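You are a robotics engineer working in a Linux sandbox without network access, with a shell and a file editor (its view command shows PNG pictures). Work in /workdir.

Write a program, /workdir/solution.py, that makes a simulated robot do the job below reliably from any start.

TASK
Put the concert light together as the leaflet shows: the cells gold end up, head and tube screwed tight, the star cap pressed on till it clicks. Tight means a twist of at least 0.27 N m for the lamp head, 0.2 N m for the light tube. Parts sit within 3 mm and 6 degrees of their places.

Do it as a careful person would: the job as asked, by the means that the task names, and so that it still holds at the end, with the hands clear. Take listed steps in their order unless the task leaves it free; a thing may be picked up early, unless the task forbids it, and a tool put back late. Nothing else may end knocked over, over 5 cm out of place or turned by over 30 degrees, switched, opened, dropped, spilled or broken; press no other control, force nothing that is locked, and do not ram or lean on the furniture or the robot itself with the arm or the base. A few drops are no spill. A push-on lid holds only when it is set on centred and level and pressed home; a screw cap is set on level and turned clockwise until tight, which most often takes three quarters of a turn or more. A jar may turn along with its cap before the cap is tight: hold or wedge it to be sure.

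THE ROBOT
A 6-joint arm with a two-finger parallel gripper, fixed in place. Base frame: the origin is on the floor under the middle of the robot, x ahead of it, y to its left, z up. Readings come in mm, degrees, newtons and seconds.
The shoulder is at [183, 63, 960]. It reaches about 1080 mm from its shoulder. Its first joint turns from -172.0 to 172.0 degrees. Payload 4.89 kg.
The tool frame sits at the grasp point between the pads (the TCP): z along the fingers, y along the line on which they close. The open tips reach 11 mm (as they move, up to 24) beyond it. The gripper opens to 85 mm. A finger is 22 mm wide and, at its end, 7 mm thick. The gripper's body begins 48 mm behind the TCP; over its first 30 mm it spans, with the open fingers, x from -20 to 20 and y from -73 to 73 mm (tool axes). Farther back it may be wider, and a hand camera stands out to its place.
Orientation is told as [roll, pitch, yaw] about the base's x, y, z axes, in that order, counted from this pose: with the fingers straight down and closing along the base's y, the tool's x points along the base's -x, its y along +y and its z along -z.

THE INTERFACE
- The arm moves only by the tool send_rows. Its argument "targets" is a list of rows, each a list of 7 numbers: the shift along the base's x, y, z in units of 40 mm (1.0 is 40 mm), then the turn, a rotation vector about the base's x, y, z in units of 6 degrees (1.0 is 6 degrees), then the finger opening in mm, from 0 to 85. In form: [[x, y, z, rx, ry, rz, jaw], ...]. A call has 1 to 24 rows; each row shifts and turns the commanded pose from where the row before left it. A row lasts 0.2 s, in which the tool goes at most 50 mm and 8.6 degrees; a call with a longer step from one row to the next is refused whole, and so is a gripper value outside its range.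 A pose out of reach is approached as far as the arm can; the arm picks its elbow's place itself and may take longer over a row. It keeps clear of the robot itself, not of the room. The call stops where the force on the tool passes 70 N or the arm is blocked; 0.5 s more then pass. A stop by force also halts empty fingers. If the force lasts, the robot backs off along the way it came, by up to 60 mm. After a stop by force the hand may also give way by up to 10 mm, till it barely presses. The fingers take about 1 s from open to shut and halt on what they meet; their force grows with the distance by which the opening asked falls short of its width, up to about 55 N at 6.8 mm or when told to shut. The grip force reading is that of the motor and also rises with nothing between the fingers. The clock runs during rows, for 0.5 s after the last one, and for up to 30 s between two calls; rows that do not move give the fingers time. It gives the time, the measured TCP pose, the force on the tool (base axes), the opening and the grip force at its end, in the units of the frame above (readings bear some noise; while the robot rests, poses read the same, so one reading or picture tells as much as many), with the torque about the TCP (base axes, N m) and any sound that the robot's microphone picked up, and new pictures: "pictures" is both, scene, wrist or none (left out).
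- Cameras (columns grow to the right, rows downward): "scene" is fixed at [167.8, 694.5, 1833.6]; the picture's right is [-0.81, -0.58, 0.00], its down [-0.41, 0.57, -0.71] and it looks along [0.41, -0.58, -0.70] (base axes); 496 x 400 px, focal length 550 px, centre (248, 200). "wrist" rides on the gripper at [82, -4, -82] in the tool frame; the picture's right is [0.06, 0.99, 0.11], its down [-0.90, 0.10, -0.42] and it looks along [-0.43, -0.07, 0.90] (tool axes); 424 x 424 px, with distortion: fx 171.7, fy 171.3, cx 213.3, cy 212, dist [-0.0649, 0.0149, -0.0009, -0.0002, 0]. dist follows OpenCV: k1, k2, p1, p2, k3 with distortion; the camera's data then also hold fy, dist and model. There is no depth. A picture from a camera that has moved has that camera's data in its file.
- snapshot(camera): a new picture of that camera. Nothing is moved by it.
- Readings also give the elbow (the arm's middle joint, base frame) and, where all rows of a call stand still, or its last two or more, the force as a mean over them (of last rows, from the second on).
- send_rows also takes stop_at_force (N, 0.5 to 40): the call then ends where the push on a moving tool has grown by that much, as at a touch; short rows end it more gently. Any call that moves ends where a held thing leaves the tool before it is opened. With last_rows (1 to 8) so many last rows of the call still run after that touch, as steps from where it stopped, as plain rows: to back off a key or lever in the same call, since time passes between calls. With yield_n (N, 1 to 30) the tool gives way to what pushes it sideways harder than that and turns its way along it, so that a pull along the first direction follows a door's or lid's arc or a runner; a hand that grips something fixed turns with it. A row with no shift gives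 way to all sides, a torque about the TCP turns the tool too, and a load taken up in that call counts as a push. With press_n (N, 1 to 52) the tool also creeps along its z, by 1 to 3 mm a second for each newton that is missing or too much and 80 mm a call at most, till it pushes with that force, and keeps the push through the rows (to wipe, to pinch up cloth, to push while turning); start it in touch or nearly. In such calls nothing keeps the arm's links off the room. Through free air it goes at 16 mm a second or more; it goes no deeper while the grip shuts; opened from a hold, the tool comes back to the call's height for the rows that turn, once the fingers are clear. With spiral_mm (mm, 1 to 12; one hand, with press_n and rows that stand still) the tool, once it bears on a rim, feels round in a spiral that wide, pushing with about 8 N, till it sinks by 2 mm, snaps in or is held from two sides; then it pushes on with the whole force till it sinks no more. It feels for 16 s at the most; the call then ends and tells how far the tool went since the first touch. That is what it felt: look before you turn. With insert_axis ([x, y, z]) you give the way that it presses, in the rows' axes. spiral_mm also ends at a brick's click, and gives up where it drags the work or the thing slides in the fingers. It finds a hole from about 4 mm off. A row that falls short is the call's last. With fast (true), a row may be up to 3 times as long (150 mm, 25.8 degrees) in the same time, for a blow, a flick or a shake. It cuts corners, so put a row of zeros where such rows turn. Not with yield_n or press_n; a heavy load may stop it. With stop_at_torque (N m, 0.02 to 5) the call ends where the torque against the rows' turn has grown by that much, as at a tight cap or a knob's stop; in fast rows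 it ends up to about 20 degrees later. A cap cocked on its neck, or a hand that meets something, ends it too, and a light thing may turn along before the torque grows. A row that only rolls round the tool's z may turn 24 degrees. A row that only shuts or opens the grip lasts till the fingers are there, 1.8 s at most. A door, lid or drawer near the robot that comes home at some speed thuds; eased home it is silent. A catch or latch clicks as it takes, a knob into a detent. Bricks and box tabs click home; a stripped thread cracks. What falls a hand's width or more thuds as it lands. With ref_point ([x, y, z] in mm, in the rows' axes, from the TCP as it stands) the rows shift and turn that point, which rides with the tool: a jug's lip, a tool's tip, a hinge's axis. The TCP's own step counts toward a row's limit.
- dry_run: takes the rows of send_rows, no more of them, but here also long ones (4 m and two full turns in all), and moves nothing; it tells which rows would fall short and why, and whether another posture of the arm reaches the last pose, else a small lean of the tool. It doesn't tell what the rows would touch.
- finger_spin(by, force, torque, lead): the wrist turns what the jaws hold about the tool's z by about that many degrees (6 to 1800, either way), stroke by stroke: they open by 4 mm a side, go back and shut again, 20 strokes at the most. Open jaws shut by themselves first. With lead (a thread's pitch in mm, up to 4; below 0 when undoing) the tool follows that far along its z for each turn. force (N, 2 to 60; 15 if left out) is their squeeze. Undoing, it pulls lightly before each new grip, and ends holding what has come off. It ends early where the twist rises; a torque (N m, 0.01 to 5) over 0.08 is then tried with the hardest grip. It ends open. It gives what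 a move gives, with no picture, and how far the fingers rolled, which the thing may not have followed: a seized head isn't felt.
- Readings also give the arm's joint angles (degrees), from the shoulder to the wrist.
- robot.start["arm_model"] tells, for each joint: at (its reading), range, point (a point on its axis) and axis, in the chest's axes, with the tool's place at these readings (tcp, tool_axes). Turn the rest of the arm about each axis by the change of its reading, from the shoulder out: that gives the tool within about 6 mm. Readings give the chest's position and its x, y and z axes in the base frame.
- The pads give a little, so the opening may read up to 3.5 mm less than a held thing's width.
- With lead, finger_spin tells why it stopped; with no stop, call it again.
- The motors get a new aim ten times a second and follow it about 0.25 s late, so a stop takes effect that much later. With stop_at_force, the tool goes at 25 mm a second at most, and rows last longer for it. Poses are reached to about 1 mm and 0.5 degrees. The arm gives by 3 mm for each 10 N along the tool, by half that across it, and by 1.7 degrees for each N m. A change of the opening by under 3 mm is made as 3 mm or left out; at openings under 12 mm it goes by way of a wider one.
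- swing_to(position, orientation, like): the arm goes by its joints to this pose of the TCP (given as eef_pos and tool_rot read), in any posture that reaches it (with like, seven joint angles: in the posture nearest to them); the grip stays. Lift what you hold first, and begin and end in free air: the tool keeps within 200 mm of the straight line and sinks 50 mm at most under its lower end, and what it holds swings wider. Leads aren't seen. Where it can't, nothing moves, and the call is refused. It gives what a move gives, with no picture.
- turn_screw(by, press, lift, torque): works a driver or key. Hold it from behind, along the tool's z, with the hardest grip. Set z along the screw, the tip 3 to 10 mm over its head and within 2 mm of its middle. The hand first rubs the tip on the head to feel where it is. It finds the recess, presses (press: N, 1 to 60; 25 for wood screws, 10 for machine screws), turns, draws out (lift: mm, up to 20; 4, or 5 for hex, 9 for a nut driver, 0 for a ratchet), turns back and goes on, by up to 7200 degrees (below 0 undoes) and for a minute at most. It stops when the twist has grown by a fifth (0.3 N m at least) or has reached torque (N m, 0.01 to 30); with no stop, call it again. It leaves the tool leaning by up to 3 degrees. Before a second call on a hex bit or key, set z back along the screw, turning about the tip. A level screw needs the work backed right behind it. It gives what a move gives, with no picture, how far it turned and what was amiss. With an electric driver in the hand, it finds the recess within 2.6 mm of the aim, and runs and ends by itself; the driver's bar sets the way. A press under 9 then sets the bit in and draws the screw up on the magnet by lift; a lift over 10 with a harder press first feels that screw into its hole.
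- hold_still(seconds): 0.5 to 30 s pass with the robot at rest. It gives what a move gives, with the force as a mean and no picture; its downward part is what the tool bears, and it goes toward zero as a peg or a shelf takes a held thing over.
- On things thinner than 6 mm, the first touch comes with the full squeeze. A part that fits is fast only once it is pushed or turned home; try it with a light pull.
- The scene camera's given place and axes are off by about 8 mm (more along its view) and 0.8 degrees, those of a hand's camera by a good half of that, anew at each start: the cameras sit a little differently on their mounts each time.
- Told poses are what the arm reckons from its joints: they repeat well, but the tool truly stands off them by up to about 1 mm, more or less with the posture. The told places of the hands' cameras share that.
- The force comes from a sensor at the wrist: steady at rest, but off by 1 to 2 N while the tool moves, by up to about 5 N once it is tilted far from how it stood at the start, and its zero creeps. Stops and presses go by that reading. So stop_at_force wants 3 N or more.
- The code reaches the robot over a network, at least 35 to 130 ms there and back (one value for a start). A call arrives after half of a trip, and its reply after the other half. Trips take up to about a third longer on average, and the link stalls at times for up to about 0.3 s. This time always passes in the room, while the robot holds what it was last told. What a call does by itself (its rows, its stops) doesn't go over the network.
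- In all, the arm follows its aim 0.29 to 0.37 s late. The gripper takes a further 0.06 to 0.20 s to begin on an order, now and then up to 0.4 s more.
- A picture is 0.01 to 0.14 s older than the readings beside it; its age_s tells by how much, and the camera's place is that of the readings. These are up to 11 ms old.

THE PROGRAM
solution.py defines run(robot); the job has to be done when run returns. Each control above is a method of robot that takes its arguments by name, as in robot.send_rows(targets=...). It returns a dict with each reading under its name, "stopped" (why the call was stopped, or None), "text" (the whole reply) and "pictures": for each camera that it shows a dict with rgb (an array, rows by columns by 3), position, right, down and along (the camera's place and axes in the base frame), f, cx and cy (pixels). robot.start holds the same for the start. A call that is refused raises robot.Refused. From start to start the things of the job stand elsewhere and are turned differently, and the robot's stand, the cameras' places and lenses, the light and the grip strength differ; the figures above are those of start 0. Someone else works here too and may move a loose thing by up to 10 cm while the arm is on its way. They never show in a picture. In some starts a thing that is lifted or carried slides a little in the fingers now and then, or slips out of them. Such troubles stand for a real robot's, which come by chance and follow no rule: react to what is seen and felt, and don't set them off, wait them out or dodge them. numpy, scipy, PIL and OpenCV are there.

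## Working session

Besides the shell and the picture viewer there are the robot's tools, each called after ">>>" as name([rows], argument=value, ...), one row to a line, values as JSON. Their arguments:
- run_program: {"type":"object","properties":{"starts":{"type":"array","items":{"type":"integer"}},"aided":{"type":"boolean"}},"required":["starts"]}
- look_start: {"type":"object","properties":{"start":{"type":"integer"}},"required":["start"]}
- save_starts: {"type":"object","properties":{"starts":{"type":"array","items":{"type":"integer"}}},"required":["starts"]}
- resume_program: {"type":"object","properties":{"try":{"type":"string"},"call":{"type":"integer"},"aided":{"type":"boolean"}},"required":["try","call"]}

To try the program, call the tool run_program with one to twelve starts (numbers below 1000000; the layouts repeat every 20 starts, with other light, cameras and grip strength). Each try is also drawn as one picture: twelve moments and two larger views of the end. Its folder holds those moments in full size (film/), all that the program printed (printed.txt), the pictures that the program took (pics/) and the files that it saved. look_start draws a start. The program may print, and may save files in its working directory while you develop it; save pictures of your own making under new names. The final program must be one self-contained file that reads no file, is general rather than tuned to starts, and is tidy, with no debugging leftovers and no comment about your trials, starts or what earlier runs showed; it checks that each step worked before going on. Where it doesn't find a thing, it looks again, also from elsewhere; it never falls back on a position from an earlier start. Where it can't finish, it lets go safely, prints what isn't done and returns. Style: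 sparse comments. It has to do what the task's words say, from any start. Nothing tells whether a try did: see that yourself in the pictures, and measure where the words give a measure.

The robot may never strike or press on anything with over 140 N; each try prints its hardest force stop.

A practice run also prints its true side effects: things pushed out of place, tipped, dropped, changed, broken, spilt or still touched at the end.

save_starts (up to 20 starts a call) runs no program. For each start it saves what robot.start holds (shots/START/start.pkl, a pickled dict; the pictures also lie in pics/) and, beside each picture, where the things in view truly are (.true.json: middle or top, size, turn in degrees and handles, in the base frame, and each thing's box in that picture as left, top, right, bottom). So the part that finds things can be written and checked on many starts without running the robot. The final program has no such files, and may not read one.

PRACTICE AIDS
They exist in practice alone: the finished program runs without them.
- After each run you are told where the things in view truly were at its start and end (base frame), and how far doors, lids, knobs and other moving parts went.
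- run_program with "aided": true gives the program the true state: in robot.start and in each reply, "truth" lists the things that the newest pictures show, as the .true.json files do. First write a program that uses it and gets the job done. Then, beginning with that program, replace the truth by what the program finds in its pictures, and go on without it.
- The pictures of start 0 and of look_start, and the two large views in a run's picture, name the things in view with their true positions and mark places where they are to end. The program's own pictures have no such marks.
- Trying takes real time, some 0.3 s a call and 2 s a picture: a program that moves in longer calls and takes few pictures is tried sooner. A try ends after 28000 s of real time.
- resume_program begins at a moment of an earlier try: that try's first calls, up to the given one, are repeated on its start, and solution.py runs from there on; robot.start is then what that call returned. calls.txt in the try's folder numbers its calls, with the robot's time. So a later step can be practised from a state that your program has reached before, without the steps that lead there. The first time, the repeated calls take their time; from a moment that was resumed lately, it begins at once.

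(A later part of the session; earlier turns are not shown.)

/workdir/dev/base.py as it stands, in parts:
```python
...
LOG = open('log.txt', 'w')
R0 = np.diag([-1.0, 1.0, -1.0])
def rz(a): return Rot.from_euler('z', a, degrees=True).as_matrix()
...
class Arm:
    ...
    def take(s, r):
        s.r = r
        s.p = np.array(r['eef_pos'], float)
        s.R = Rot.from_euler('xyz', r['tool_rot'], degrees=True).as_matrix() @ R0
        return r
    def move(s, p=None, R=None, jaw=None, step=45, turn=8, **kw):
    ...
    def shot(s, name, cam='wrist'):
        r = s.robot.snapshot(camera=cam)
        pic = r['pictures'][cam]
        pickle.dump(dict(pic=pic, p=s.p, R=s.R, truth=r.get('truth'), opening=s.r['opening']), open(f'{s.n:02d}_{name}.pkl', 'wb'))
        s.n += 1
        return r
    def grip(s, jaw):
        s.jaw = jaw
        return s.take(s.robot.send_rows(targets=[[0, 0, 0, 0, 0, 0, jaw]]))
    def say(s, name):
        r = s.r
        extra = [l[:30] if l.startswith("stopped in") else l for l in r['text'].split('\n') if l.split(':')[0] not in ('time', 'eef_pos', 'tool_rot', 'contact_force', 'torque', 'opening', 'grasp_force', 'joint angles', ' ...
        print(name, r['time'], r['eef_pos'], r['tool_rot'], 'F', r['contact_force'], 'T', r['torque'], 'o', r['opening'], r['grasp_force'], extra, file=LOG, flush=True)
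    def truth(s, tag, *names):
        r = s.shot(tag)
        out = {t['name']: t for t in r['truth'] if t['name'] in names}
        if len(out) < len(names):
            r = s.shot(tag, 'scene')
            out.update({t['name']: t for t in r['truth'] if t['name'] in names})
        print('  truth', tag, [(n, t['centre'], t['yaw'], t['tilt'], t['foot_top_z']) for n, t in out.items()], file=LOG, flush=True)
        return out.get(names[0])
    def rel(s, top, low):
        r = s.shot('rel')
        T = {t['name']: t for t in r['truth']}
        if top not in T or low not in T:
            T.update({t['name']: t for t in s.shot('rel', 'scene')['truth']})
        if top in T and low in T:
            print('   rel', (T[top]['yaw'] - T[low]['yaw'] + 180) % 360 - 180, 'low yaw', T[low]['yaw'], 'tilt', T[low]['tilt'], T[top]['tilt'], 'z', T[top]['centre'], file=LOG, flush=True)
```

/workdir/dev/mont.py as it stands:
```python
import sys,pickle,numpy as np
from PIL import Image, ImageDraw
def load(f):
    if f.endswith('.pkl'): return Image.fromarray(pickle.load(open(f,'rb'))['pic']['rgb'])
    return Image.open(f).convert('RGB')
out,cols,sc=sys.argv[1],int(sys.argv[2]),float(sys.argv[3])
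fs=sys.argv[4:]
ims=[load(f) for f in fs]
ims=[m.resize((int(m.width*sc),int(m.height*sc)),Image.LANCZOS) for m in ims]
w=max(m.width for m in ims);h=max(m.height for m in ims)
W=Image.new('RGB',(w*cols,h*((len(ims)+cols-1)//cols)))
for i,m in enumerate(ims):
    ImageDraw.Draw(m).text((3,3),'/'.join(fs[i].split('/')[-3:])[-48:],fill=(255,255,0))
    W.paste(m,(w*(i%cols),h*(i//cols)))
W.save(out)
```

```bash
cd /workdir && python3 dev/mont.py pics/a.png 4 1 runs/013_start12/{00,02,05,07,10,11,12,15}_*.pkl; tail -1 runs/013_start12/calls.txt; cat dev/base.py > solution.py; cat >> solution.py <<'EOF'

def run(robot):
    a = Arm(robot)
    N = ('light tube', 'lamp head')
    p0 = np.array([591, -209.7, 965.])
    a.move(p0, rz(90) @ R0)
    done = False
    for k in range(7):
        a.grip(0)
        a.take(robot.send_rows(targets=[[0, 0, 0, 0, 0, 0, a.jaw]] * 4, press_n=25)); a.say('press')
        a.take(robot.send_rows(targets=[[0, 0, 0, 0, 0, -2, a.jaw]] * 20, press_n=25, stop_at_torque=0.13)); a.say('turn')
        a.rel(*N)
        if a.r['stopped']: break
        a.move(a.p + [0, 0, 7]); a.say('relax')
        a.grip(48)
        a.take(robot.send_rows(targets=[[0, 0, 0, 0, 0, 240 / 12 / 6, a.jaw]] * 12))
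        a.move(p0, rz(90) @ R0)
    foot = np.array([591, -209, 765.])
    u = -a.R[:, 1]; u[2] = 0; ax = np.cross([0, 0, 1], u)
    a.take(robot.send_rows(targets=[[0, 0, 0, *(ax * 1 / 6), 0]] * 4, ref_point=list(foot - a.p))); a.say('lean')
    for tq in (.2, .25, .3, .35, .4, .5, .6, .7, .8, 1):
        for k in range(5):
            f = -np.dot(a.r['contact_force'], u)
            if f > 10 * tq: break
            a.take(robot.send_rows(targets=[[0, 0, 0, *(ax * .4 / 6), 0]], ref_point=list(foot - a.p)))
        a.take(robot.send_rows(targets=[[0] * 7] * 6, press_n=30)); a.say('press')
        a.take(robot.send_rows(targets=[[0, 0, 0, *(a.R[:, 2] * .4), 0]] * 16, press_n=30, stop_at_torque=tq)); a.say(f'turn {tq}')
        a.rel(*N)
EOF
```

```text
201 280.6 s snapshot
```

View /workdir/pics/a.png

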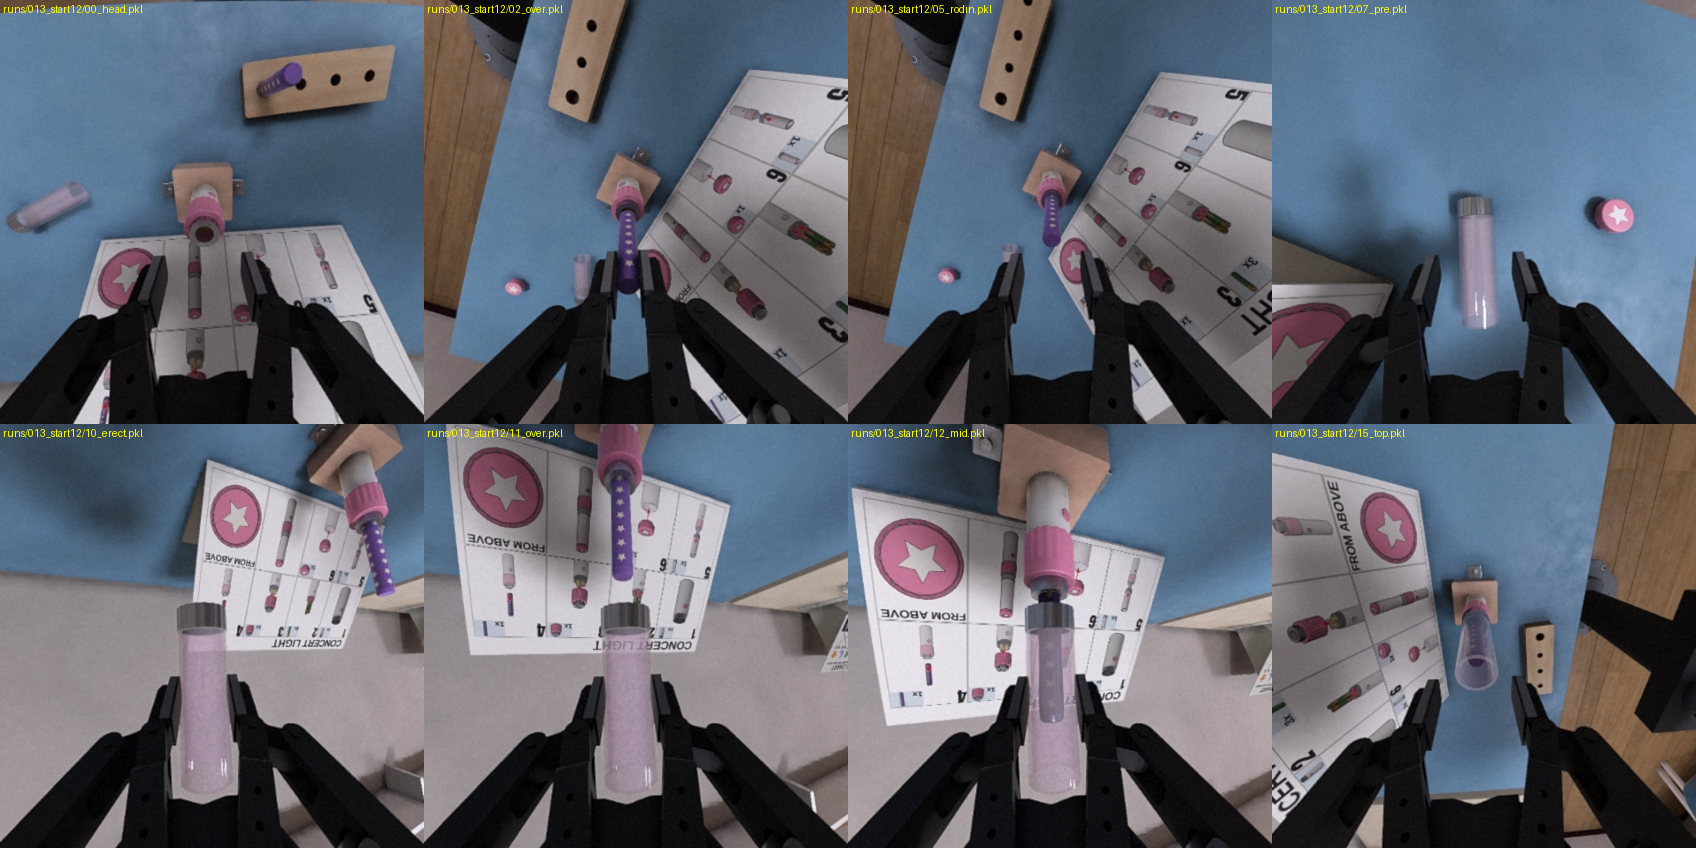

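>>> resume_program(try="013_start12", call=201, aided=true)

```text
start 12: the program ran to its end; ended at 422 s after 96 calls; force stops 0; side effects: wr tube is still touched; picture: runs/014_start12/film.png
truly, at the start (base frame, mm): slim cell middle [456.0, -14.0, 773.0], turned 72.0 degrees; slim cell middle [460.0, -54.0, 773.0], turned 126.0 degrees; slim cell middle [464.0, -94.0, 773.0], turned 56.0 degrees; glitter rod middle [469.0, -135.0, 798.0], turned -21.0 degrees; lamp head middle [561.0, -347.0, 769.0], turned -147.0 degrees; light tube middle [604.0, -430.0, 763.0], turned -157.0 degrees; star cap middle [488.0, -517.0, 756.0], turned 3.0 degrees; cell holder middle [462.0, -74.0, 758.0], turned -84.0 degrees; leaflet middle [757.0, -179.0, 871.0], turned -89.0 degrees
truly, at the end (base frame, mm): glitter rod middle [581.0, -226.0, 911.0], turned -100.0 degrees; lamp head middle [586.0, -218.0, 852.0], turned 80.0 degrees; light tube middle [581.0, -225.0, 917.0], turned 12.0 degrees; star cap middle [488.0, -517.0, 756.0], turned 3.0 degrees; light grip middle [589.0, -212.0, 797.0], turned -177.0 degrees; leaflet middle [757.0, -179.0, 871.0], turned -89.0 degrees; cell holder middle [462.0, -74.0, 758.0], turned -84.0 degrees
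```

```bash
cd /workdir && d=$(ls -dt runs/*/ | head -1); grep -v ^press ${d}log.txt
```

```text
turn 289.9 [591.3, -210.4, 963.6] [-0.3, 0.1, -149.7] F [-3.5, 0.5, 25.3] T [0.42, 0.49, 0.03] o 33.5 87.5 []
   rel 72.0 low yaw 157.0 tilt 0 0 z [592.0, -210.0, 920.0]
relax 291.1 [591.3, -210.4, 963.6] [-0.3, 0.1, -149.9] F [-0.9, 0.5, 9.1] T [0.16, 0.4, 0.0] o 33.5 87.6 []
turn 305.2 [591.4, -210.1, 963.5] [-0.2, -0.4, -149.7] F [-2.7, 0.1, 23.9] T [0.25, 0.19, 0.04] o 32.8 87.4 []
   rel -167.0 low yaw 156.0 tilt 0 0 z [593.0, -209.0, 919.0]
relax 306.4 [591.4, -209.8, 963.5] [-0.1, -0.4, -149.8] F [-0.5, 0.4, 7.9] T [-0.08, 0.09, -0.01] o 32.8 87.7 []
turn 320.3 [591.0, -210.4, 963.5] [0.2, -0.2, -150.0] F [-1.2, 0.2, 23.8] T [0.21, 0.29, 0.02] o 32.8 88.2 []
   rel -46.0 low yaw 155.0 tilt 0 0 z [592.0, -210.0, 918.0]
relax 321.4 [590.4, -210.4, 963.7] [0.3, 0.0, -150.1] F [0.4, 0.0, 9.2] T [0.07, 0.08, 0.0] o 32.8 88.0 []
turn 335.9 [591.4, -210.9, 964.7] [-0.1, 0.4, -149.6] F [-1.5, 1.3, 24.4] T [0.17, 0.21, 0.02] o 33.5 87.7 []
   rel 75.0 low yaw 154.0 tilt 0 0 z [592.0, -210.0, 917.0]
relax 337.0 [591.0, -210.7, 964.7] [0.0, 0.4, -149.7] F [-0.3, 0.6, 8.5] T [-0.05, 0.0, 0.0] o 33.5 87.5 []
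turn 349.6 [592.5, -210.4, 964.5] [-0.2, 0.0, -43.1] F [-0.3, -0.1, 0.8] T [0.02, -0.03, -0.03] o 32.4 87.7 ['stopped in row 13: the torque ']
   rel -62.0 low yaw 159.0 tilt 0 0 z [592.0, -210.0, 917.0]
lean 351.3 [583.2, -220.2, 965.0] [3.7, 0.2, -42.6] F [-1.1, 1.1, 2.8] T [0.02, 0.05, 0.01] o 32.4 87.8 []
turn 0.2 360.6 [579.9, -225.2, 964.9] [5.5, 0.6, -52.2] F [0.6, 0.7, 1.0] T [-0.04, 0.05, 0.01] o 32.4 87.3 ['stopped in row 5: the torque g']
   rel -67.0 low yaw 155.0 tilt 5 6 z [583.0, -221.0, 917.0]
turn 0.25 365.9 [579.2, -226.8, 965.0] [5.9, 0.8, -54.6] F [1.0, 2.7, 1.0] T [-0.08, 0.04, 0.02] o 32.4 87.8 ['stopped in row 3: the torque g']
   rel -67.0 low yaw 153.0 tilt 6 6 z [582.0, -222.0, 917.0]
turn 0.3 370.2 [580.9, -227.7, 964.9] [5.6, 1.5, -57.7] F [-1.0, 3.7, 1.5] T [-0.04, 0.07, 0.01] o 32.4 87.9 ['stopped in row 3: the torque g']
   rel -67.0 low yaw 150.0 tilt 6 6 z [584.0, -223.0, 917.0]
turn 0.35 374.8 [579.8, -227.9, 965.0] [5.7, 1.8, -62.5] F [-0.2, 3.5, 1.6] T [-0.11, -0.04, 0.03] o 32.4 87.1 ['stopped in row 4: the torque g']
   rel -67.0 low yaw 145.0 tilt 6 6 z [583.0, -223.0, 917.0]
turn 0.4 380.3 [580.1, -229.8, 964.8] [5.5, 2.8, -67.6] F [-1.0, 5.1, 1.8] T [-0.16, 0.01, 0.03] o 32.4 87.8 ['stopped in row 4: the torque g']
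   rel -67.0 low yaw 140.0 tilt 6 7 z [583.0, -224.0, 917.0]
turn 0.5 386.9 [579.3, -230.5, 964.7] [5.5, 3.4, -72.1] F [-0.3, 7.2, 4.1] T [-0.26, 0.06, 0.15] o 32.4 87.3 ['stopped in row 4: the torque g']
   rel -68.0 low yaw 136.0 tilt 7 7 z [582.0, -225.0, 917.0]
turn 0.6 393.5 [578.4, -231.1, 964.6] [5.4, 3.9, -76.5] F [-0.9, 7.7, 5.0] T [-0.21, 0.12, 0.23] o 32.4 87.3 ['stopped in row 4: the torque g']
   rel -68.0 low yaw 132.0 tilt 7 7 z [582.0, -225.0, 917.0]
turn 0.7 400.5 [578.9, -231.2, 964.7] [4.0, 5.2, -88.7] F [-0.2, 6.8, 3.8] T [-0.2, 0.01, 0.06] o 32.4 87.8 ['stopped in row 8: the torque g']
   rel -67.0 low yaw 120.0 tilt 7 7 z [582.0, -225.0, 917.0]
turn 0.8 409.5 [577.0, -231.8, 964.5] [3.0, 6.8, -100.5] F [-0.2, 8.2, 3.3] T [-0.34, 0.14, 0.23] o 32.4 88.0 ['stopped in row 8: the torque g']
   rel -68.0 low yaw 109.0 tilt 7 7 z [581.0, -225.0, 917.0]
turn 1 422.3 [575.9, -232.2, 964.3] [-1.0, 9.1, -131.6] F [0.2, 8.9, 3.7] T [-0.38, 0.12, 0.34] o 32.0 87.6 ['stopped in row 16: the torque ']
   rel -68.0 low yaw 80.0 tilt 7 7 z [581.0, -225.0, 917.0]
```

```bash
cd /workdir && cat dev/base.py > solution.py; cat >> solution.py <<'EOF'

def run(robot):
    a = Arm(robot)
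    N = ('lamp head', 'light grip')
    g = np.array([591, -209, 841.])
    R = rz(90) @ R0
    a.move([561, -347, 1000], R0, 70)
    a.move([561, -347, 830], R, 70)
    t = a.truth('head', N[0])
    c = np.array(t['centre']); c[2] = 747
    a.move(c + [0, 0, 30], R)
    t = a.truth('head', N[0])
    c = np.array(t['centre']); c[2] = 747
    a.move(c + [0, 0, 30], R)
    a.grip(30)
    a.move([c[0], c[1], 930], R)
    a.move([g[0], g[1], 930], R)
    a.move(g + [0, 0, 30 + 5], R)
    t = a.truth('over', *N)
    d = g - t['centre']; d[2] = 0
    a.move(a.p + d, R)
    a.move(a.p + [0, 0, -35], R, step=3, stop_at_force=5); a.say('down')
    a.rel(*N)
    p0 = a.p.copy()
    for k in range(7):
        a.grip(0)
        a.take(robot.send_rows(targets=[[0, 0, 0, 0, 0, 0, a.jaw]] * 4, press_n=25)); a.say('press')
        a.take(robot.send_rows(targets=[[0, 0, 0, 0, 0, -2, a.jaw]] * 20, press_n=25, stop_at_torque=0.13)); a.say('turn')
        a.rel(*N)
        if a.r['stopped']: break
        a.move(a.p + [0, 0, 9])
        a.grip(52)
        a.take(robot.send_rows(targets=[[0, 0, 0, 0, 0, 240 / 12 / 6, a.jaw]] * 12))
        p0[2] -= 1
        a.move(p0, rz(90) @ R0)
    foot = np.array([591, -209, 765.])
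    u = -a.R[:, 1]; u[2] = 0; ax = np.cross([0, 0, 1], u)
    a.take(robot.send_rows(targets=[[0, 0, 0, *(ax * 1 / 6), 0]] * 4, ref_point=list(foot - a.p))); a.say('lean')
    for tq in (.2, .25, .3, .35, .4, .5, .6, .8, 1):
        for k in range(5):
            f = -np.dot(a.r['contact_force'], u)
            if f > 18 * tq: break
            a.take(robot.send_rows(targets=[[0, 0, 0, *(ax * .4 / 6), 0]], ref_point=list(foot - a.p)))
        a.take(robot.send_rows(targets=[[0] * 7] * 6, press_n=30)); a.say('press')
        a.take(robot.send_rows(targets=[[0, 0, 0, *(a.R[:, 2] * .4), 0]] * 16, press_n=30, stop_at_torque=tq)); a.say(f'turn {tq}')
        a.rel(*N)
EOF
```

```text
(no output)
```

>>> run_program(starts=[12], aided=true)

```text
start 12: the program ran to its end; ended at 80 s after 50 calls; force stops 0; side effects: wr head is still touched; picture: runs/015_start12/film.png
truly, at the start (base frame, mm): slim cell middle [456.0, -14.0, 773.0], turned 72.0 degrees; slim cell middle [460.0, -54.0, 773.0], turned 126.0 degrees; slim cell middle [464.0, -94.0, 773.0], turned 56.0 degrees; glitter rod middle [469.0, -135.0, 798.0], turned -21.0 degrees; lamp head middle [561.0, -347.0, 769.0], turned -147.0 degrees; light tube middle [604.0, -430.0, 763.0], turned -157.0 degrees; star cap middle [488.0, -517.0, 756.0], turned 3.0 degrees; cell holder middle [462.0, -74.0, 758.0], turned -84.0 degrees; leaflet middle [757.0, -179.0, 871.0], turned -89.0 degrees
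truly, at the end (base frame, mm): slim cell middle [456.0, -14.0, 773.0], turned 72.0 degrees; slim cell middle [460.0, -54.0, 773.0], turned 126.0 degrees; slim cell middle [464.0, -94.0, 773.0], turned 56.0 degrees; glitter rod middle [469.0, -135.0, 798.0], turned -21.0 degrees; lamp head middle [597.0, -212.0, 855.0], turned -86.0 degrees; light tube middle [604.0, -430.0, 763.0], turned -157.0 degrees; star cap middle [488.0, -517.0, 756.0], turned 3.0 degrees; light grip middle [593.0, -210.0, 797.0], turned -99.0 degrees; leaflet middle [757.0, -179.0, 871.0], turned -89.0 degrees; cell holder middle [462.0, -74.0, 758.0], turned -84.0 degrees
```

```bash
cd /workdir && d=$(ls -dt runs/*/ | head -1); grep -v ^press ${d}log.txt
```

```text
  truth head [('lamp head', [561.0, -347.0, 769.0], -147.0, 0, [747.0, 791.0])]
  truth head [('lamp head', [561.0, -347.0, 769.0], -147.0, 0, [747.0, 791.0])]
  truth over [('lamp head', [591.0, -210.0, 867.0], -147.0, 1, [845.0, 889.0]), ('light grip', [591.0, -209.0, 796.0], -90.0, 0, [751.0, 841.0])]
down 20.1 [591.6, -208.7, 871.2] [0.0, 0.0, 90.3] F [0.5, 0.0, 0.6] T [0.01, 0.08, 0.0] o 38.2 83.3 ['stopped in row 4: the force on']
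   rel -56.0 low yaw -90.0 tilt 0 0 z [592.0, -209.0, 863.0]
turn 23.9 [591.4, -209.2, 870.3] [-0.1, 0.0, 86.4] F [-0.3, -0.8, -0.2] T [0.11, -0.03, 0.0] o 38.2 83.5 ['stopped in row 2: the torque g']
   rel -50.0 low yaw -100.0 tilt 0 0 z [592.0, -210.0, 862.0]
lean 25.6 [598.2, -209.5, 870.8] [4.2, 0.0, 86.8] F [-4.2, -0.1, 0.5] T [0.04, -0.08, 0.02] o 38.2 83.4 []
turn 0.2 31.5 [597.9, -210.0, 864.1] [3.3, 2.5, 48.7] F [-6.6, 2.8, 28.6] T [0.11, 0.11, 0.03] o 38.2 83.2 []
   rel -89.0 low yaw -99.0 tilt 3 4 z [597.0, -211.0, 856.0]
turn 0.25 37.6 [598.1, -210.2, 863.9] [1.0, 3.9, 10.3] F [-4.2, 1.1, 31.5] T [0.23, 0.13, 0.03] o 38.2 83.8 []
   rel -127.0 low yaw -99.0 tilt 3 3 z [596.0, -210.0, 856.0]
turn 0.3 44.6 [598.1, -210.9, 863.9] [-1.5, 4.0, -27.9] F [-9.2, 1.2, 31.0] T [0.08, -0.07, 0.05] o 38.2 83.6 []
   rel -165.0 low yaw -99.0 tilt 3 4 z [597.0, -210.0, 855.0]
turn 0.35 50.7 [597.4, -211.1, 863.7] [-3.2, 2.1, -66.3] F [-10.0, 0.6, 30.5] T [0.2, -0.22, 0.05] o 38.2 83.7 []
   rel 156.0 low yaw -99.0 tilt 3 4 z [597.0, -209.0, 855.0]
turn 0.4 56.8 [596.6, -211.2, 863.6] [-3.6, -0.2, -104.7] F [-14.6, 0.3, 28.6] T [-0.14, -0.44, 0.08] o 38.2 83.7 []
   rel 118.0 low yaw -99.0 tilt 3 4 z [597.0, -209.0, 855.0]
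turn 0.5 62.9 [595.8, -211.6, 863.2] [-2.8, -2.4, -142.9] F [-17.8, -2.0, 31.5] T [-0.13, -0.15, 0.07] o 38.2 83.4 []
   rel 80.0 low yaw -99.0 tilt 3 4 z [597.0, -210.0, 855.0]
turn 0.6 69.0 [595.5, -211.7, 863.1] [-1.2, -3.7, 178.7] F [-16.8, 0.2, 32.0] T [-0.19, 0.16, 0.07] o 38.2 83.9 []
   rel 41.0 low yaw -99.0 tilt 4 4 z [597.0, -211.0, 855.0]
turn 0.8 74.5 [595.6, -211.4, 862.9] [0.4, -3.8, 150.1] F [-13.9, 3.6, 32.6] T [0.04, 0.19, 0.04] o 38.2 83.2 ['out of reach, approached as far as the arm can: row 13 (row 13: joint 6 at its end (1 is at the shoulder); short by 0.0 mm and 2.0 degrees)']
   rel 13.0 low yaw -99.0 tilt 4 4 z [597.0, -212.0, 855.0]
turn 1 79.5 [596.0, -211.9, 862.9] [0.4, -4.8, 150.1] F [-18.3, 2.9, 33.2] T [0.14, -0.05, 0.02] o 38.2 83.5 ['out of reach, approached as far as the arm can: row 1 (row 1: joint 6 at its end (1 is at the shoulder); short by 0.0 mm and 2.0 degrees)']
   rel 13.0 low yaw -99.0 tilt 4 4 z [597.0, -212.0, 855.0]
```

```bash
cd /workdir && sed -n 11,16p runs/015_start12/calls.txt; python3 - <<'EOF'
s=open('/workdir/solution.py').read()
i=s.index("    a.move([561, -347, 1000], R0, 70)"); j=s.index("    a.rel(*N)\n    p0")
s=s[:i]+"    a.jaw = 0\n    a.take(robot.send_rows(targets=[[0] * 7] * 3, press_n=12, spiral_mm=3)); a.say('spiral')\n"+s[j:]
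open('/workdir/solution.py','w').write(s)
EOF
```

```text
11 17.6 s snapshot
12 18.6 s send_rows
13 20.1 s send_rows
14 20.2 s snapshot
15 21.3 s send_rows
16 22.9 s send_rows
```

>>> resume_program(try="015_start12", call=13, aided=true)

```text
start 12: the program ran to its end; ended at 174 s after 105 calls; force stops 0; side effects: wr head is still touched; picture: runs/016_start12/film.png
truly, at the start (base frame, mm): slim cell middle [456.0, -14.0, 773.0], turned 72.0 degrees; slim cell middle [460.0, -54.0, 773.0], turned 126.0 degrees; slim cell middle [464.0, -94.0, 773.0], turned 56.0 degrees; glitter rod middle [469.0, -135.0, 798.0], turned -21.0 degrees; lamp head middle [561.0, -347.0, 769.0], turned -147.0 degrees; light tube middle [604.0, -430.0, 763.0], turned -157.0 degrees; star cap middle [488.0, -517.0, 756.0], turned 3.0 degrees; cell holder middle [462.0, -74.0, 758.0], turned -84.0 degrees; leaflet middle [757.0, -179.0, 871.0], turned -89.0 degrees
truly, at the end (base frame, mm): slim cell middle [460.0, -54.0, 773.0], turned 126.0 degrees; slim cell middle [464.0, -94.0, 773.0], turned 56.0 degrees; glitter rod middle [469.0, -135.0, 798.0], turned -21.0 degrees; lamp head middle [587.0, -215.0, 852.0], turned -178.0 degrees; light tube middle [604.0, -430.0, 763.0], turned -157.0 degrees; star cap middle [488.0, -517.0, 756.0], turned 3.0 degrees; light grip middle [590.0, -211.0, 797.0], turned -99.0 degrees; leaflet middle [757.0, -179.0, 871.0], turned -89.0 degrees; cell holder middle [462.0, -74.0, 758.0], turned -84.0 degrees
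```

```bash
cd /workdir && d=$(ls -dt runs/*/ | head -1); grep -v ^press ${d}log.txt
```

```text
spiral 29.0 [591.3, -206.4, 864.1] [0.2, -0.2, 89.7] F [-0.2, -0.8, 1.7] T [0.12, -0.03, 0.0] o 38.2 83.7 ['the tool went since the first touch: [0.1, 2.0, -7.1]', 'stopped in row 3: it sank and ']
   rel -61.0 low yaw -86.0 tilt 1 1 z [592.0, -207.0, 855.0]
turn 36.5 [590.6, -209.2, 863.0] [0.1, -0.9, -150.0] F [-7.1, -3.9, 25.3] T [-0.03, 0.51, 0.05] o 38.2 83.7 []
   rel 60.0 low yaw -87.0 tilt 0 0 z [592.0, -208.0, 854.0]
turn 52.9 [589.9, -209.6, 862.9] [0.3, -0.7, -149.9] F [-9.6, -4.7, 24.8] T [-0.21, 0.41, 0.03] o 38.2 87.6 []
   rel -178.0 low yaw -89.0 tilt 1 1 z [593.0, -208.0, 853.0]
turn 70.6 [589.5, -209.8, 861.6] [0.2, -0.7, -150.1] F [-8.9, -6.5, 25.2] T [0.06, 0.6, 0.03] o 38.2 87.1 []
   rel -57.0 low yaw -90.0 tilt 1 1 z [593.0, -208.0, 852.0]
turn 87.4 [590.0, -209.3, 860.7] [0.1, -0.6, -149.9] F [-9.1, -5.4, 25.7] T [-0.18, 0.33, 0.05] o 38.2 87.8 []
   rel 65.0 low yaw -92.0 tilt 1 1 z [593.0, -207.0, 851.0]
turn 101.1 [593.0, -210.3, 860.1] [-0.6, -0.2, -38.4] F [0.8, 0.8, 0.8] T [0.03, 0.03, -0.01] o 38.2 83.0 ['stopped in row 13: the torque ']
   rel -64.0 low yaw -91.0 tilt 0 0 z [591.0, -209.0, 851.0]
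lean 102.7 [588.5, -215.0, 860.6] [3.1, -0.4, -37.9] F [0.4, 0.8, 1.4] T [-0.08, 0.14, -0.04] o 38.2 82.5 []
turn 0.2 107.8 [588.9, -215.7, 860.6] [3.5, 0.0, -39.3] F [-0.4, 0.6, -0.1] T [-0.02, 0.07, 0.0] o 38.2 82.5 ['stopped in row 3: the torque g']
   rel -67.0 low yaw -89.0 tilt 4 4 z [588.0, -213.0, 851.0]
turn 0.25 115.2 [588.8, -216.1, 860.4] [4.1, 0.3, -40.8] F [-1.3, 1.9, 2.3] T [0.08, 0.19, -0.03] o 38.2 82.5 ['stopped in row 3: the torque g']
   rel -69.0 low yaw -88.0 tilt 4 4 z [588.0, -214.0, 851.0]
turn 0.3 122.5 [588.9, -216.3, 860.0] [4.8, 0.4, -43.0] F [-0.4, 1.1, 0.6] T [0.14, -0.01, -0.03] o 38.2 82.7 ['stopped in row 3: the torque g']
   rel -72.0 low yaw -87.0 tilt 4 4 z [588.0, -214.0, 851.0]
turn 0.35 132.4 [588.7, -217.0, 859.4] [5.5, 1.4, -54.6] F [0.6, 2.9, 1.9] T [-0.06, 0.12, -0.11] o 38.2 83.8 ['stopped in row 6: the torque g']
   rel -79.0 low yaw -91.0 tilt 4 4 z [588.0, -214.0, 851.0]
turn 0.4 139.7 [588.0, -217.3, 859.4] [5.7, 1.8, -55.8] F [0.1, 2.8, 1.8] T [-0.11, 0.08, -0.29] o 38.2 83.4 ['stopped in row 3: the torque g']
   rel -79.0 low yaw -92.0 tilt 4 4 z [588.0, -214.0, 851.0]
turn 0.5 149.0 [587.8, -218.4, 859.0] [6.1, 3.2, -64.2] F [-2.8, 2.2, 2.8] T [-0.1, 0.09, -0.2] o 38.2 83.9 ['stopped in row 5: the torque g']
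   rel -79.0 low yaw -100.0 tilt 5 5 z [588.0, -215.0, 852.0]
turn 0.6 157.3 [586.7, -219.1, 858.4] [6.2, 4.1, -65.8] F [1.2, -0.2, 0.1] T [-0.23, 0.16, -0.11] o 38.2 81.5 ['stopped in row 3: the torque g']
   rel -79.0 low yaw -99.0 tilt 5 5 z [586.0, -214.0, 852.0]
turn 0.8 165.9 [586.7, -220.5, 857.8] [5.9, 5.4, -70.8] F [-0.2, 3.2, 2.5] T [0.23, 0.12, 0.02] o 37.4 78.3 ['stopped in row 4: the torque g']
   rel -79.0 low yaw -99.0 tilt 5 5 z [586.0, -214.0, 852.0]
turn 1 174.3 [586.8, -220.5, 857.5] [5.9, 6.0, -73.8] F [-1.6, 3.6, 1.4] T [0.07, 0.08, -0.18] o 37.4 78.2 ['stopped in row 4: the torque g']
   rel -79.0 low yaw -99.0 tilt 5 5 z [587.0, -215.0, 852.0]
```

```bash
cd /workdir && cp solution.py dev/headtest.py; cat dev/base.py > solution.py; cat >> solution.py <<'EOF'

def run(robot):
    a = Arm(robot)
    g = np.array([591, -209, 841.])
    cells = [[456, -14, 795], [460, -54, 795], [464, -93.5, 795]]
    R = rz(-84) @ R0
    for k, c in enumerate(cells):
        c = np.array(c, float)
        a.move([c[0], c[1], 930], R, 28)
        a.move(c + [0, 0, 12], R)
        a.grip(0)
        a.move(c + [0, 0, 60], R, step=15)
        a.move([c[0], c[1], 930], R)
        h = g + rz(120 * k) @ [7.5, 0, 0]
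        a.move([h[0], h[1], 930], R)
        a.move(h + [0, 0, 44 + 12 + 4], R)
        a.move(h + [0, 0, 44 + 12 + 3], R)
        a.move(h + [0, 0, 40], R, step=4, stop_at_force=5); a.say('down')
        if k == 0:
            a.move(h + [0, 0, 20], R, step=2, stop_at_force=5); a.say('down')
            for f in (10, 25, 45):
                a.take(robot.send_rows(targets=[[0] * 7] * 8, press_n=f)); a.say('press')
                a.truth('c', 'slim cell')
            a.move(a.p + [0, 0, 12]); a.say('up')
            for i in range(3):
                a.move(a.p + [0, 0, 2]); a.say('up')
            a.move(h + [0, 0, 20], R, step=2, stop_at_force=5); a.say('down')
        a.grip(16); a.say('open')
        a.move([h[0], h[1], 930], R)
        print([(t['centre'], t['yaw'], t['tilt']) for t in a.shot('c')['truth'] if t['name'] == 'slim cell'], file=LOG)
    a.grip(0)
    a.move(g + [0, 0, 45], R)
    a.move(g + [0, 0, 20], R, step=2, stop_at_force=5); a.say('down')
    a.take(robot.send_rows(targets=[[0] * 7] * 8, press_n=40)); a.say('press')
    a.move(g + [0, 0, 90], R)
    a.grip(60)
    print([(t['centre'], t['yaw'], t['tilt']) for t in a.shot('c')['truth'] if t['name'] == 'slim cell'], file=LOG)
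EOF
```

```text
(no output)
```

>>> run_program(starts=[12], aided=true)

```text
start 12: the program ran to its end; ended at 74 s after 55 calls; force stops 0; side effects: none; picture: runs/017_start12/film.png
truly, at the start (base frame, mm): slim cell middle [456.0, -14.0, 773.0], turned 72.0 degrees; slim cell middle [460.0, -54.0, 773.0], turned 126.0 degrees; slim cell middle [464.0, -94.0, 773.0], turned 56.0 degrees; glitter rod middle [469.0, -135.0, 798.0], turned -21.0 degrees; lamp head middle [561.0, -347.0, 769.0], turned -147.0 degrees; light tube middle [604.0, -430.0, 763.0], turned -157.0 degrees; star cap middle [488.0, -517.0, 756.0], turned 3.0 degrees; cell holder middle [462.0, -74.0, 758.0], turned -84.0 degrees; leaflet middle [757.0, -179.0, 871.0], turned -89.0 degrees
truly, at the end (base frame, mm): slim cell middle [599.0, -209.0, 831.0], turned 74.0 degrees; slim cell middle [588.0, -203.0, 831.0], turned 116.0 degrees; slim cell middle [589.0, -216.0, 831.0], turned 49.0 degrees; glitter rod middle [469.0, -135.0, 798.0], turned -21.0 degrees; lamp head middle [561.0, -347.0, 769.0], turned -147.0 degrees; light tube middle [604.0, -430.0, 763.0], turned -157.0 degrees; star cap middle [488.0, -517.0, 756.0], turned 3.0 degrees; light grip middle [592.0, -210.0, 796.0], turned -89.0 degrees; leaflet middle [757.0, -179.0, 871.0], turned -89.0 degrees; cell holder middle [462.0, -74.0, 758.0], turned -84.0 degrees
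```

```bash
cd /workdir && d=$(ls -dt runs/*/ | head -1); cat ${d}log.txt; tail -1 ${d}calls.txt
```

```text
down 14.6 [598.6, -208.9, 880.4] [0.1, 0.1, -83.8] F [0.5, -0.2, 0.1] T [0.02, 0.08, 0.0] o 10.4 87.2 []
down 17.5 [598.4, -208.7, 865.2] [0.1, 0.1, -84.3] F [-0.1, -0.8, 0.5] T [0.09, -0.05, 0.0] o 10.4 88.1 ['stopped in row 10: the force o']
press 19.9 [599.1, -209.2, 865.0] [0.1, 0.0, -84.3] F [-1.3, 0.0, 9.6] T [0.13, -0.01, 0.01] o 10.4 87.5 []
  truth c [('slim cell', [464.0, -94.0, 773.0], 56.0, 0, [751.0, 795.0])]
press 22.3 [599.3, -209.5, 865.0] [0.2, -0.1, -84.3] F [-2.8, 1.3, 24.9] T [0.18, 0.08, 0.0] o 10.4 87.4 []
  truth c [('slim cell', [464.0, -94.0, 773.0], 56.0, 0, [751.0, 795.0])]
press 24.8 [599.8, -209.8, 864.8] [0.2, -0.2, -84.4] F [-6.0, 4.0, 45.1] T [0.21, 0.28, -0.04] o 10.4 87.5 []
  truth c [('slim cell', [464.0, -94.0, 773.0], 56.0, 0, [751.0, 795.0])]
up 25.9 [599.6, -209.8, 864.7] [0.1, -0.2, -84.3] F [-1.1, 0.2, 15.9] T [0.09, -0.19, 0.0] o 10.4 87.8 []
up 26.9 [599.4, -209.7, 864.7] [0.1, -0.2, -84.3] F [-0.4, 0.3, 11.0] T [0.05, -0.13, -0.01] o 10.4 87.3 []
up 27.9 [599.3, -209.7, 864.7] [0.0, -0.2, -84.3] F [0.5, -0.4, 6.1] T [0.02, -0.19, -0.01] o 10.4 87.6 []
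up 28.9 [598.9, -210.0, 864.7] [-0.1, -0.1, -84.3] F [0.5, -0.5, 2.3] T [0.01, -0.13, 0.0] o 10.4 88.0 []
down 30.1 [598.5, -209.5, 864.7] [-0.1, -0.3, -84.3] F [-0.3, 0.1, 0.7] T [0.04, -0.05, 0.01] o 10.4 87.1 ['stopped in row 2: the force on']
open 31.2 [598.5, -209.6, 864.7] [-0.1, -0.3, -83.8] F [-0.2, -0.2, 0.2] T [0.02, -0.03, 0.0] o 15.5 0.0 []
[([599.0, -209.0, 831.0], 74.0, 0), ([460.0, -54.0, 773.0], 126.0, 0), ([464.0, -94.0, 773.0], 56.0, 0)]
down 45.8 [587.4, -203.0, 880.7] [-0.1, 0.2, -84.0] F [0.3, -0.4, 0.3] T [0.03, 0.05, 0.0] o 10.4 87.0 []
open 47.0 [587.4, -203.0, 880.7] [-0.1, 0.2, -84.0] F [0.4, -0.5, 0.6] T [0.06, 0.07, 0.0] o 16.6 0.0 []
[([599.0, -209.0, 831.0], 74.0, 0), ([588.0, -203.0, 831.0], 116.0, 0), ([464.0, -94.0, 773.0], 56.0, 0)]
down 61.2 [586.9, -215.0, 881.1] [-0.1, -0.3, -83.9] F [0.1, 0.3, 0.1] T [-0.04, -0.02, 0.01] o 10.4 87.7 []
open 62.4 [587.0, -215.0, 881.1] [-0.6, -0.1, -83.9] F [-0.1, -0.4, 0.1] T [0.06, 0.0, 0.01] o 15.5 0.0 []
[([599.0, -209.0, 831.0], 74.0, 0), ([588.0, -203.0, 831.0], 116.0, 0), ([588.0, -216.0, 831.0], 49.0, 0)]
down 68.2 [591.4, -209.1, 876.5] [0.1, 0.1, -84.0] F [-0.1, 0.0, 1.0] T [-0.01, -0.01, 0.0] o 0.0 70.2 ['stopped in row 8: the force on']
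press 70.6 [592.7, -210.0, 876.3] [0.5, -0.2, -83.9] F [-3.2, 3.0, 38.5] T [0.15, 0.18, 0.0] o 0.0 69.8 []
[([599.0, -209.0, 831.0], 74.0, 0), ([588.0, -203.0, 831.0], 116.0, 0), ([589.0, -216.0, 831.0], 49.0, 0)]
55 73.7 s snapshot
```

```bash
cd /workdir && python3 - <<'EOF'
s=open('/workdir/runs/015_start12/solution.py').read()
s=s.replace("    a.rel(*N)\n    p0","    a.jaw = 0\n    if a.p[2] > 867:\n        a.take(robot.send_rows(targets=[[0] * 7] * 3, press_n=12, spiral_mm=3)); a.say('spiral')\n    a.rel(*N)\n    p0")
s=s.replace("30 + 5","30 + 17")
open('/workdir/solution.py','w').write(s)
EOF
```

```text
(no output)
```

>>> resume_program(try="017_start12", call=55, aided=true)

```text
start 12: the program ran to its end; ended at 271 s after 121 calls; force stops 0; side effects: wr head is still touched; picture: runs/018_start12/film.png
truly, at the start (base frame, mm): slim cell middle [456.0, -14.0, 773.0], turned 72.0 degrees; slim cell middle [460.0, -54.0, 773.0], turned 126.0 degrees; slim cell middle [464.0, -94.0, 773.0], turned 56.0 degrees; glitter rod middle [469.0, -135.0, 798.0], turned -21.0 degrees; lamp head middle [561.0, -347.0, 769.0], turned -147.0 degrees; light tube middle [604.0, -430.0, 763.0], turned -157.0 degrees; star cap middle [488.0, -517.0, 756.0], turned 3.0 degrees; cell holder middle [462.0, -74.0, 758.0], turned -84.0 degrees; leaflet middle [757.0, -179.0, 871.0], turned -89.0 degrees
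truly, at the end (base frame, mm): glitter rod middle [469.0, -135.0, 798.0], turned -21.0 degrees; lamp head middle [586.0, -217.0, 852.0], turned 42.0 degrees; light tube middle [604.0, -430.0, 763.0], turned -157.0 degrees; star cap middle [488.0, -517.0, 756.0], turned 3.0 degrees; light grip middle [589.0, -212.0, 797.0], turned -179.0 degrees; leaflet middle [757.0, -179.0, 871.0], turned -89.0 degrees; cell holder middle [462.0, -74.0, 758.0], turned -84.0 degrees
```

```bash
cd /workdir && d=$(ls -dt runs/*/ | head -1); grep -v ^press ${d}log.txt
```

```text
  truth head [('lamp head', [561.0, -347.0, 769.0], -147.0, 0, [747.0, 791.0])]
  truth head [('lamp head', [561.0, -347.0, 769.0], -147.0, 0, [747.0, 791.0])]
  truth over [('lamp head', [591.0, -210.0, 881.0], -147.0, 0, [859.0, 903.0]), ('light grip', [592.0, -210.0, 796.0], -89.0, 0, [751.0, 841.0])]
down 92.8 [591.5, -208.8, 870.5] [0.1, 0.2, 90.0] F [0.2, 0.8, 0.3] T [-0.1, 0.02, 0.0] o 38.2 84.6 ['stopped in row 9: the force on']
spiral 110.2 [592.7, -208.8, 870.2] [0.5, -0.1, 89.1] F [-1.4, 0.7, 7.6] T [0.06, 0.24, 0.02] o 38.2 84.2 ['the tool went since the first touch: [1.6, -0.1, -0.1]']
   rel -61.0 low yaw -87.0 tilt 0 1 z [593.0, -210.0, 862.0]
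turn 118.1 [591.5, -209.9, 861.4] [-0.3, -0.4, -149.8] F [-7.5, 1.5, 23.6] T [0.18, 0.34, 0.03] o 38.2 84.4 []
   rel 63.0 low yaw -90.0 tilt 1 1 z [593.0, -209.0, 854.0]
turn 133.5 [591.7, -209.7, 868.1] [-0.6, -0.6, -150.0] F [-6.0, 1.5, 24.2] T [0.23, 0.47, 0.04] o 38.2 82.3 []
   rel -174.0 low yaw -93.0 tilt 1 1 z [592.0, -209.0, 853.0]
turn 148.6 [591.2, -209.6, 866.5] [-0.6, -0.5, -149.8] F [-6.3, 0.7, 24.9] T [0.36, 0.6, 0.03] o 38.2 87.4 []
   rel -51.0 low yaw -96.0 tilt 1 1 z [592.0, -209.0, 852.0]
turn 165.4 [591.8, -209.6, 865.6] [-0.5, -0.7, -149.9] F [-7.7, -0.2, 24.1] T [0.23, 0.43, 0.04] o 38.2 87.7 []
   rel 72.0 low yaw -99.0 tilt 1 1 z [593.0, -209.0, 851.0]
turn 179.6 [592.6, -210.2, 865.7] [-1.1, -0.3, -67.8] F [-2.7, -1.3, 2.6] T [-0.09, 0.04, -0.02] o 38.2 82.6 ['stopped in row 15: the torque ']
   rel -74.0 low yaw -110.0 tilt 1 0 z [593.0, -209.0, 851.0]
lean 181.3 [586.4, -212.5, 866.1] [2.5, -0.4, -66.8] F [-2.2, -1.6, 3.3] T [-0.17, 0.29, -0.02] o 38.2 82.7 []
turn 0.2 186.9 [586.1, -213.1, 866.1] [3.0, -0.2, -74.2] F [0.5, -0.1, 1.7] T [0.0, 0.13, 0.01] o 38.2 82.0 ['stopped in row 5: the torque g']
   rel -78.0 low yaw -112.0 tilt 3 3 z [587.0, -212.0, 851.0]
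turn 0.25 195.6 [584.6, -215.0, 866.3] [4.2, 0.6, -80.4] F [0.1, 0.9, 1.9] T [0.02, 0.26, 0.03] o 38.2 82.0 ['stopped in row 4: the torque g']
   rel -82.0 low yaw -115.0 tilt 5 5 z [586.0, -213.0, 852.0]
turn 0.3 204.2 [583.5, -216.7, 866.2] [4.7, 1.4, -86.7] F [0.0, 2.6, 2.2] T [-0.06, 0.3, 0.06] o 38.2 82.6 ['stopped in row 4: the torque g']
   rel -86.0 low yaw -117.0 tilt 6 6 z [585.0, -215.0, 852.0]
turn 0.35 213.1 [582.7, -217.2, 866.1] [5.3, 2.4, -94.0] F [1.4, 2.1, 0.7] T [0.09, 0.31, 0.1] o 38.2 82.0 ['stopped in row 5: the torque g']
   rel -92.0 low yaw -118.0 tilt 6 6 z [585.0, -216.0, 852.0]
turn 0.4 222.1 [581.9, -217.5, 865.6] [5.7, 3.5, -100.7] F [3.2, 1.8, 0.6] T [-0.12, 0.27, 0.14] o 38.2 82.3 ['stopped in row 4: the torque g']
   rel -98.0 low yaw -119.0 tilt 7 7 z [584.0, -216.0, 852.0]
turn 0.5 231.2 [581.5, -217.6, 865.7] [5.4, 5.0, -109.5] F [3.5, 1.4, -0.2] T [-0.07, 0.27, 0.2] o 38.2 83.6 ['stopped in row 5: the torque g']
   rel -104.0 low yaw -121.0 tilt 7 7 z [584.0, -216.0, 852.0]
turn 0.6 244.9 [581.5, -216.9, 865.0] [1.4, 9.1, -147.4] F [-0.7, 9.7, 30.5] T [0.56, 0.36, 0.4] o 38.2 83.9 []
   rel -121.0 low yaw -142.0 tilt 6 6 z [585.0, -215.0, 852.0]
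turn 0.8 258.4 [580.2, -217.7, 864.3] [-5.1, 10.1, 173.9] F [4.8, 10.7, 31.8] T [0.27, -0.08, 0.27] o 37.4 81.3 []
   rel -132.0 low yaw -167.0 tilt 7 7 z [585.0, -217.0, 852.0]
turn 1 270.6 [578.7, -215.9, 863.5] [-9.8, 8.6, 146.6] F [0.0, 5.2, 0.7] T [-0.34, 0.2, 0.08] o 37.4 79.6 ['out of reach, approached as far as the arm can: row 14 (row 14: joint 6 at its end (1 is at the shoulder); short by 0.0 mm and 2.0 degrees)', 'stopped in row 14: the torque ']
   rel -139.0 low yaw -179.0 tilt 7 7 z [586.0, -217.0, 852.0]
```

```bash
cd /workdir && tail -qn1 runs/012_start12/calls.txt runs/016_start12/calls.txt runs/014_start12/calls.txt; cat dev/base.py > solution.py; cat >> solution.py <<'EOF'

def run(robot):
    a = Arm(robot)
    a.jaw = 0
    N = ('lamp head', 'light grip')
    foot = np.array([591, -209, 765.])
    undo = a.r['time'] < 200
    a.take(robot.send_rows(targets=[[0] * 7] * 6, press_n=2))
    a.grip(70)
    a.move([591, -209, 930], rz(-60) @ R0)
    R = rz(-100 if undo else 100) @ R0
    a.move([591, -209, 930], R)
    a.move([591, -209, 858], R)
    a.grip(0)
    a.rel(*N)
    u = -a.R[:, 1]; u[2] = 0; ax = np.cross([0, 0, 1], u)
    a.take(robot.send_rows(targets=[[0, 0, 0, *(ax * 1 / 6), 0]] * 4, ref_point=list(foot - a.p)))
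    for tq in (.2, .3, .4, .5, .7, 1) if undo else (1, 1.3, 1.6, 2, 2.5):
        for k in range(12):
            f = -np.dot(a.r['contact_force'], u)
            if f > min(32, 20 * tq): break
            a.take(robot.send_rows(targets=[[*(u * 1.2 / 40), 0, 0, 0, 0]]))
        a.take(robot.send_rows(targets=[[0] * 7] * 6, press_n=30))
        a.take(robot.send_rows(targets=[[0, 0, 0, *(a.R[:, 2] * (-.3 if undo else .5)), 0]] * 14, press_n=30, stop_at_torque=tq)); a.say(f'turn {tq}')
        a.rel(*N)
EOF
```

```text
212 299.3 s snapshot
118 174.4 s snapshot
297 422.4 s snapshot
```

>>> resume_program(try="012_start12", call=212, aided=true)

```text
start 12: the program ran to its end; ended at 370 s after 42 calls; force stops 0; side effects: wr head is still touched; picture: runs/019_start12/film.png
truly, at the start (base frame, mm): slim cell middle [456.0, -14.0, 773.0], turned 72.0 degrees; slim cell middle [460.0, -54.0, 773.0], turned 126.0 degrees; slim cell middle [464.0, -94.0, 773.0], turned 56.0 degrees; glitter rod middle [469.0, -135.0, 798.0], turned -21.0 degrees; lamp head middle [561.0, -347.0, 769.0], turned -147.0 degrees; light tube middle [604.0, -430.0, 763.0], turned -157.0 degrees; star cap middle [488.0, -517.0, 756.0], turned 3.0 degrees; cell holder middle [462.0, -74.0, 758.0], turned -84.0 degrees; leaflet middle [757.0, -179.0, 871.0], turned -89.0 degrees
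truly, at the end (base frame, mm): glitter rod middle [469.0, -135.0, 798.0], turned -21.0 degrees; lamp head middle [601.0, -200.0, 852.0], turned -129.0 degrees; light tube middle [604.0, -430.0, 763.0], turned -157.0 degrees; star cap middle [488.0, -517.0, 756.0], turned 3.0 degrees; light grip middle [595.0, -206.0, 797.0], turned 12.0 degrees; leaflet middle [757.0, -179.0, 871.0], turned -89.0 degrees; cell holder middle [462.0, -74.0, 758.0], turned -84.0 degrees
```

>>> resume_program(try="016_start12", call=118, aided=true)

```text
start 12: the program ran to its end; ended at 228 s after 38 calls; force stops 0; side effects: wr head is still touched; wr head was turned back after it was tightened; picture: runs/020_start12/film.png
truly, at the start (base frame, mm): slim cell middle [456.0, -14.0, 773.0], turned 72.0 degrees; slim cell middle [460.0, -54.0, 773.0], turned 126.0 degrees; slim cell middle [464.0, -94.0, 773.0], turned 56.0 degrees; glitter rod middle [469.0, -135.0, 798.0], turned -21.0 degrees; lamp head middle [561.0, -347.0, 769.0], turned -147.0 degrees; light tube middle [604.0, -430.0, 763.0], turned -157.0 degrees; star cap middle [488.0, -517.0, 756.0], turned 3.0 degrees; cell holder middle [462.0, -74.0, 758.0], turned -84.0 degrees; leaflet middle [757.0, -179.0, 871.0], turned -89.0 degrees
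truly, at the end (base frame, mm): slim cell middle [456.0, -14.0, 773.0], turned 72.0 degrees; slim cell middle [460.0, -54.0, 773.0], turned 126.0 degrees; slim cell middle [464.0, -94.0, 773.0], turned 56.0 degrees; glitter rod middle [469.0, -135.0, 798.0], turned -21.0 degrees; lamp head middle [587.0, -207.0, 852.0], turned -74.0 degrees; light tube middle [604.0, -430.0, 763.0], turned -157.0 degrees; star cap middle [488.0, -517.0, 756.0], turned 3.0 degrees; light grip middle [590.0, -208.0, 796.0], turned -95.0 degrees; leaflet middle [757.0, -179.0, 871.0], turned -89.0 degrees; cell holder middle [462.0, -74.0, 758.0], turned -84.0 degrees
```

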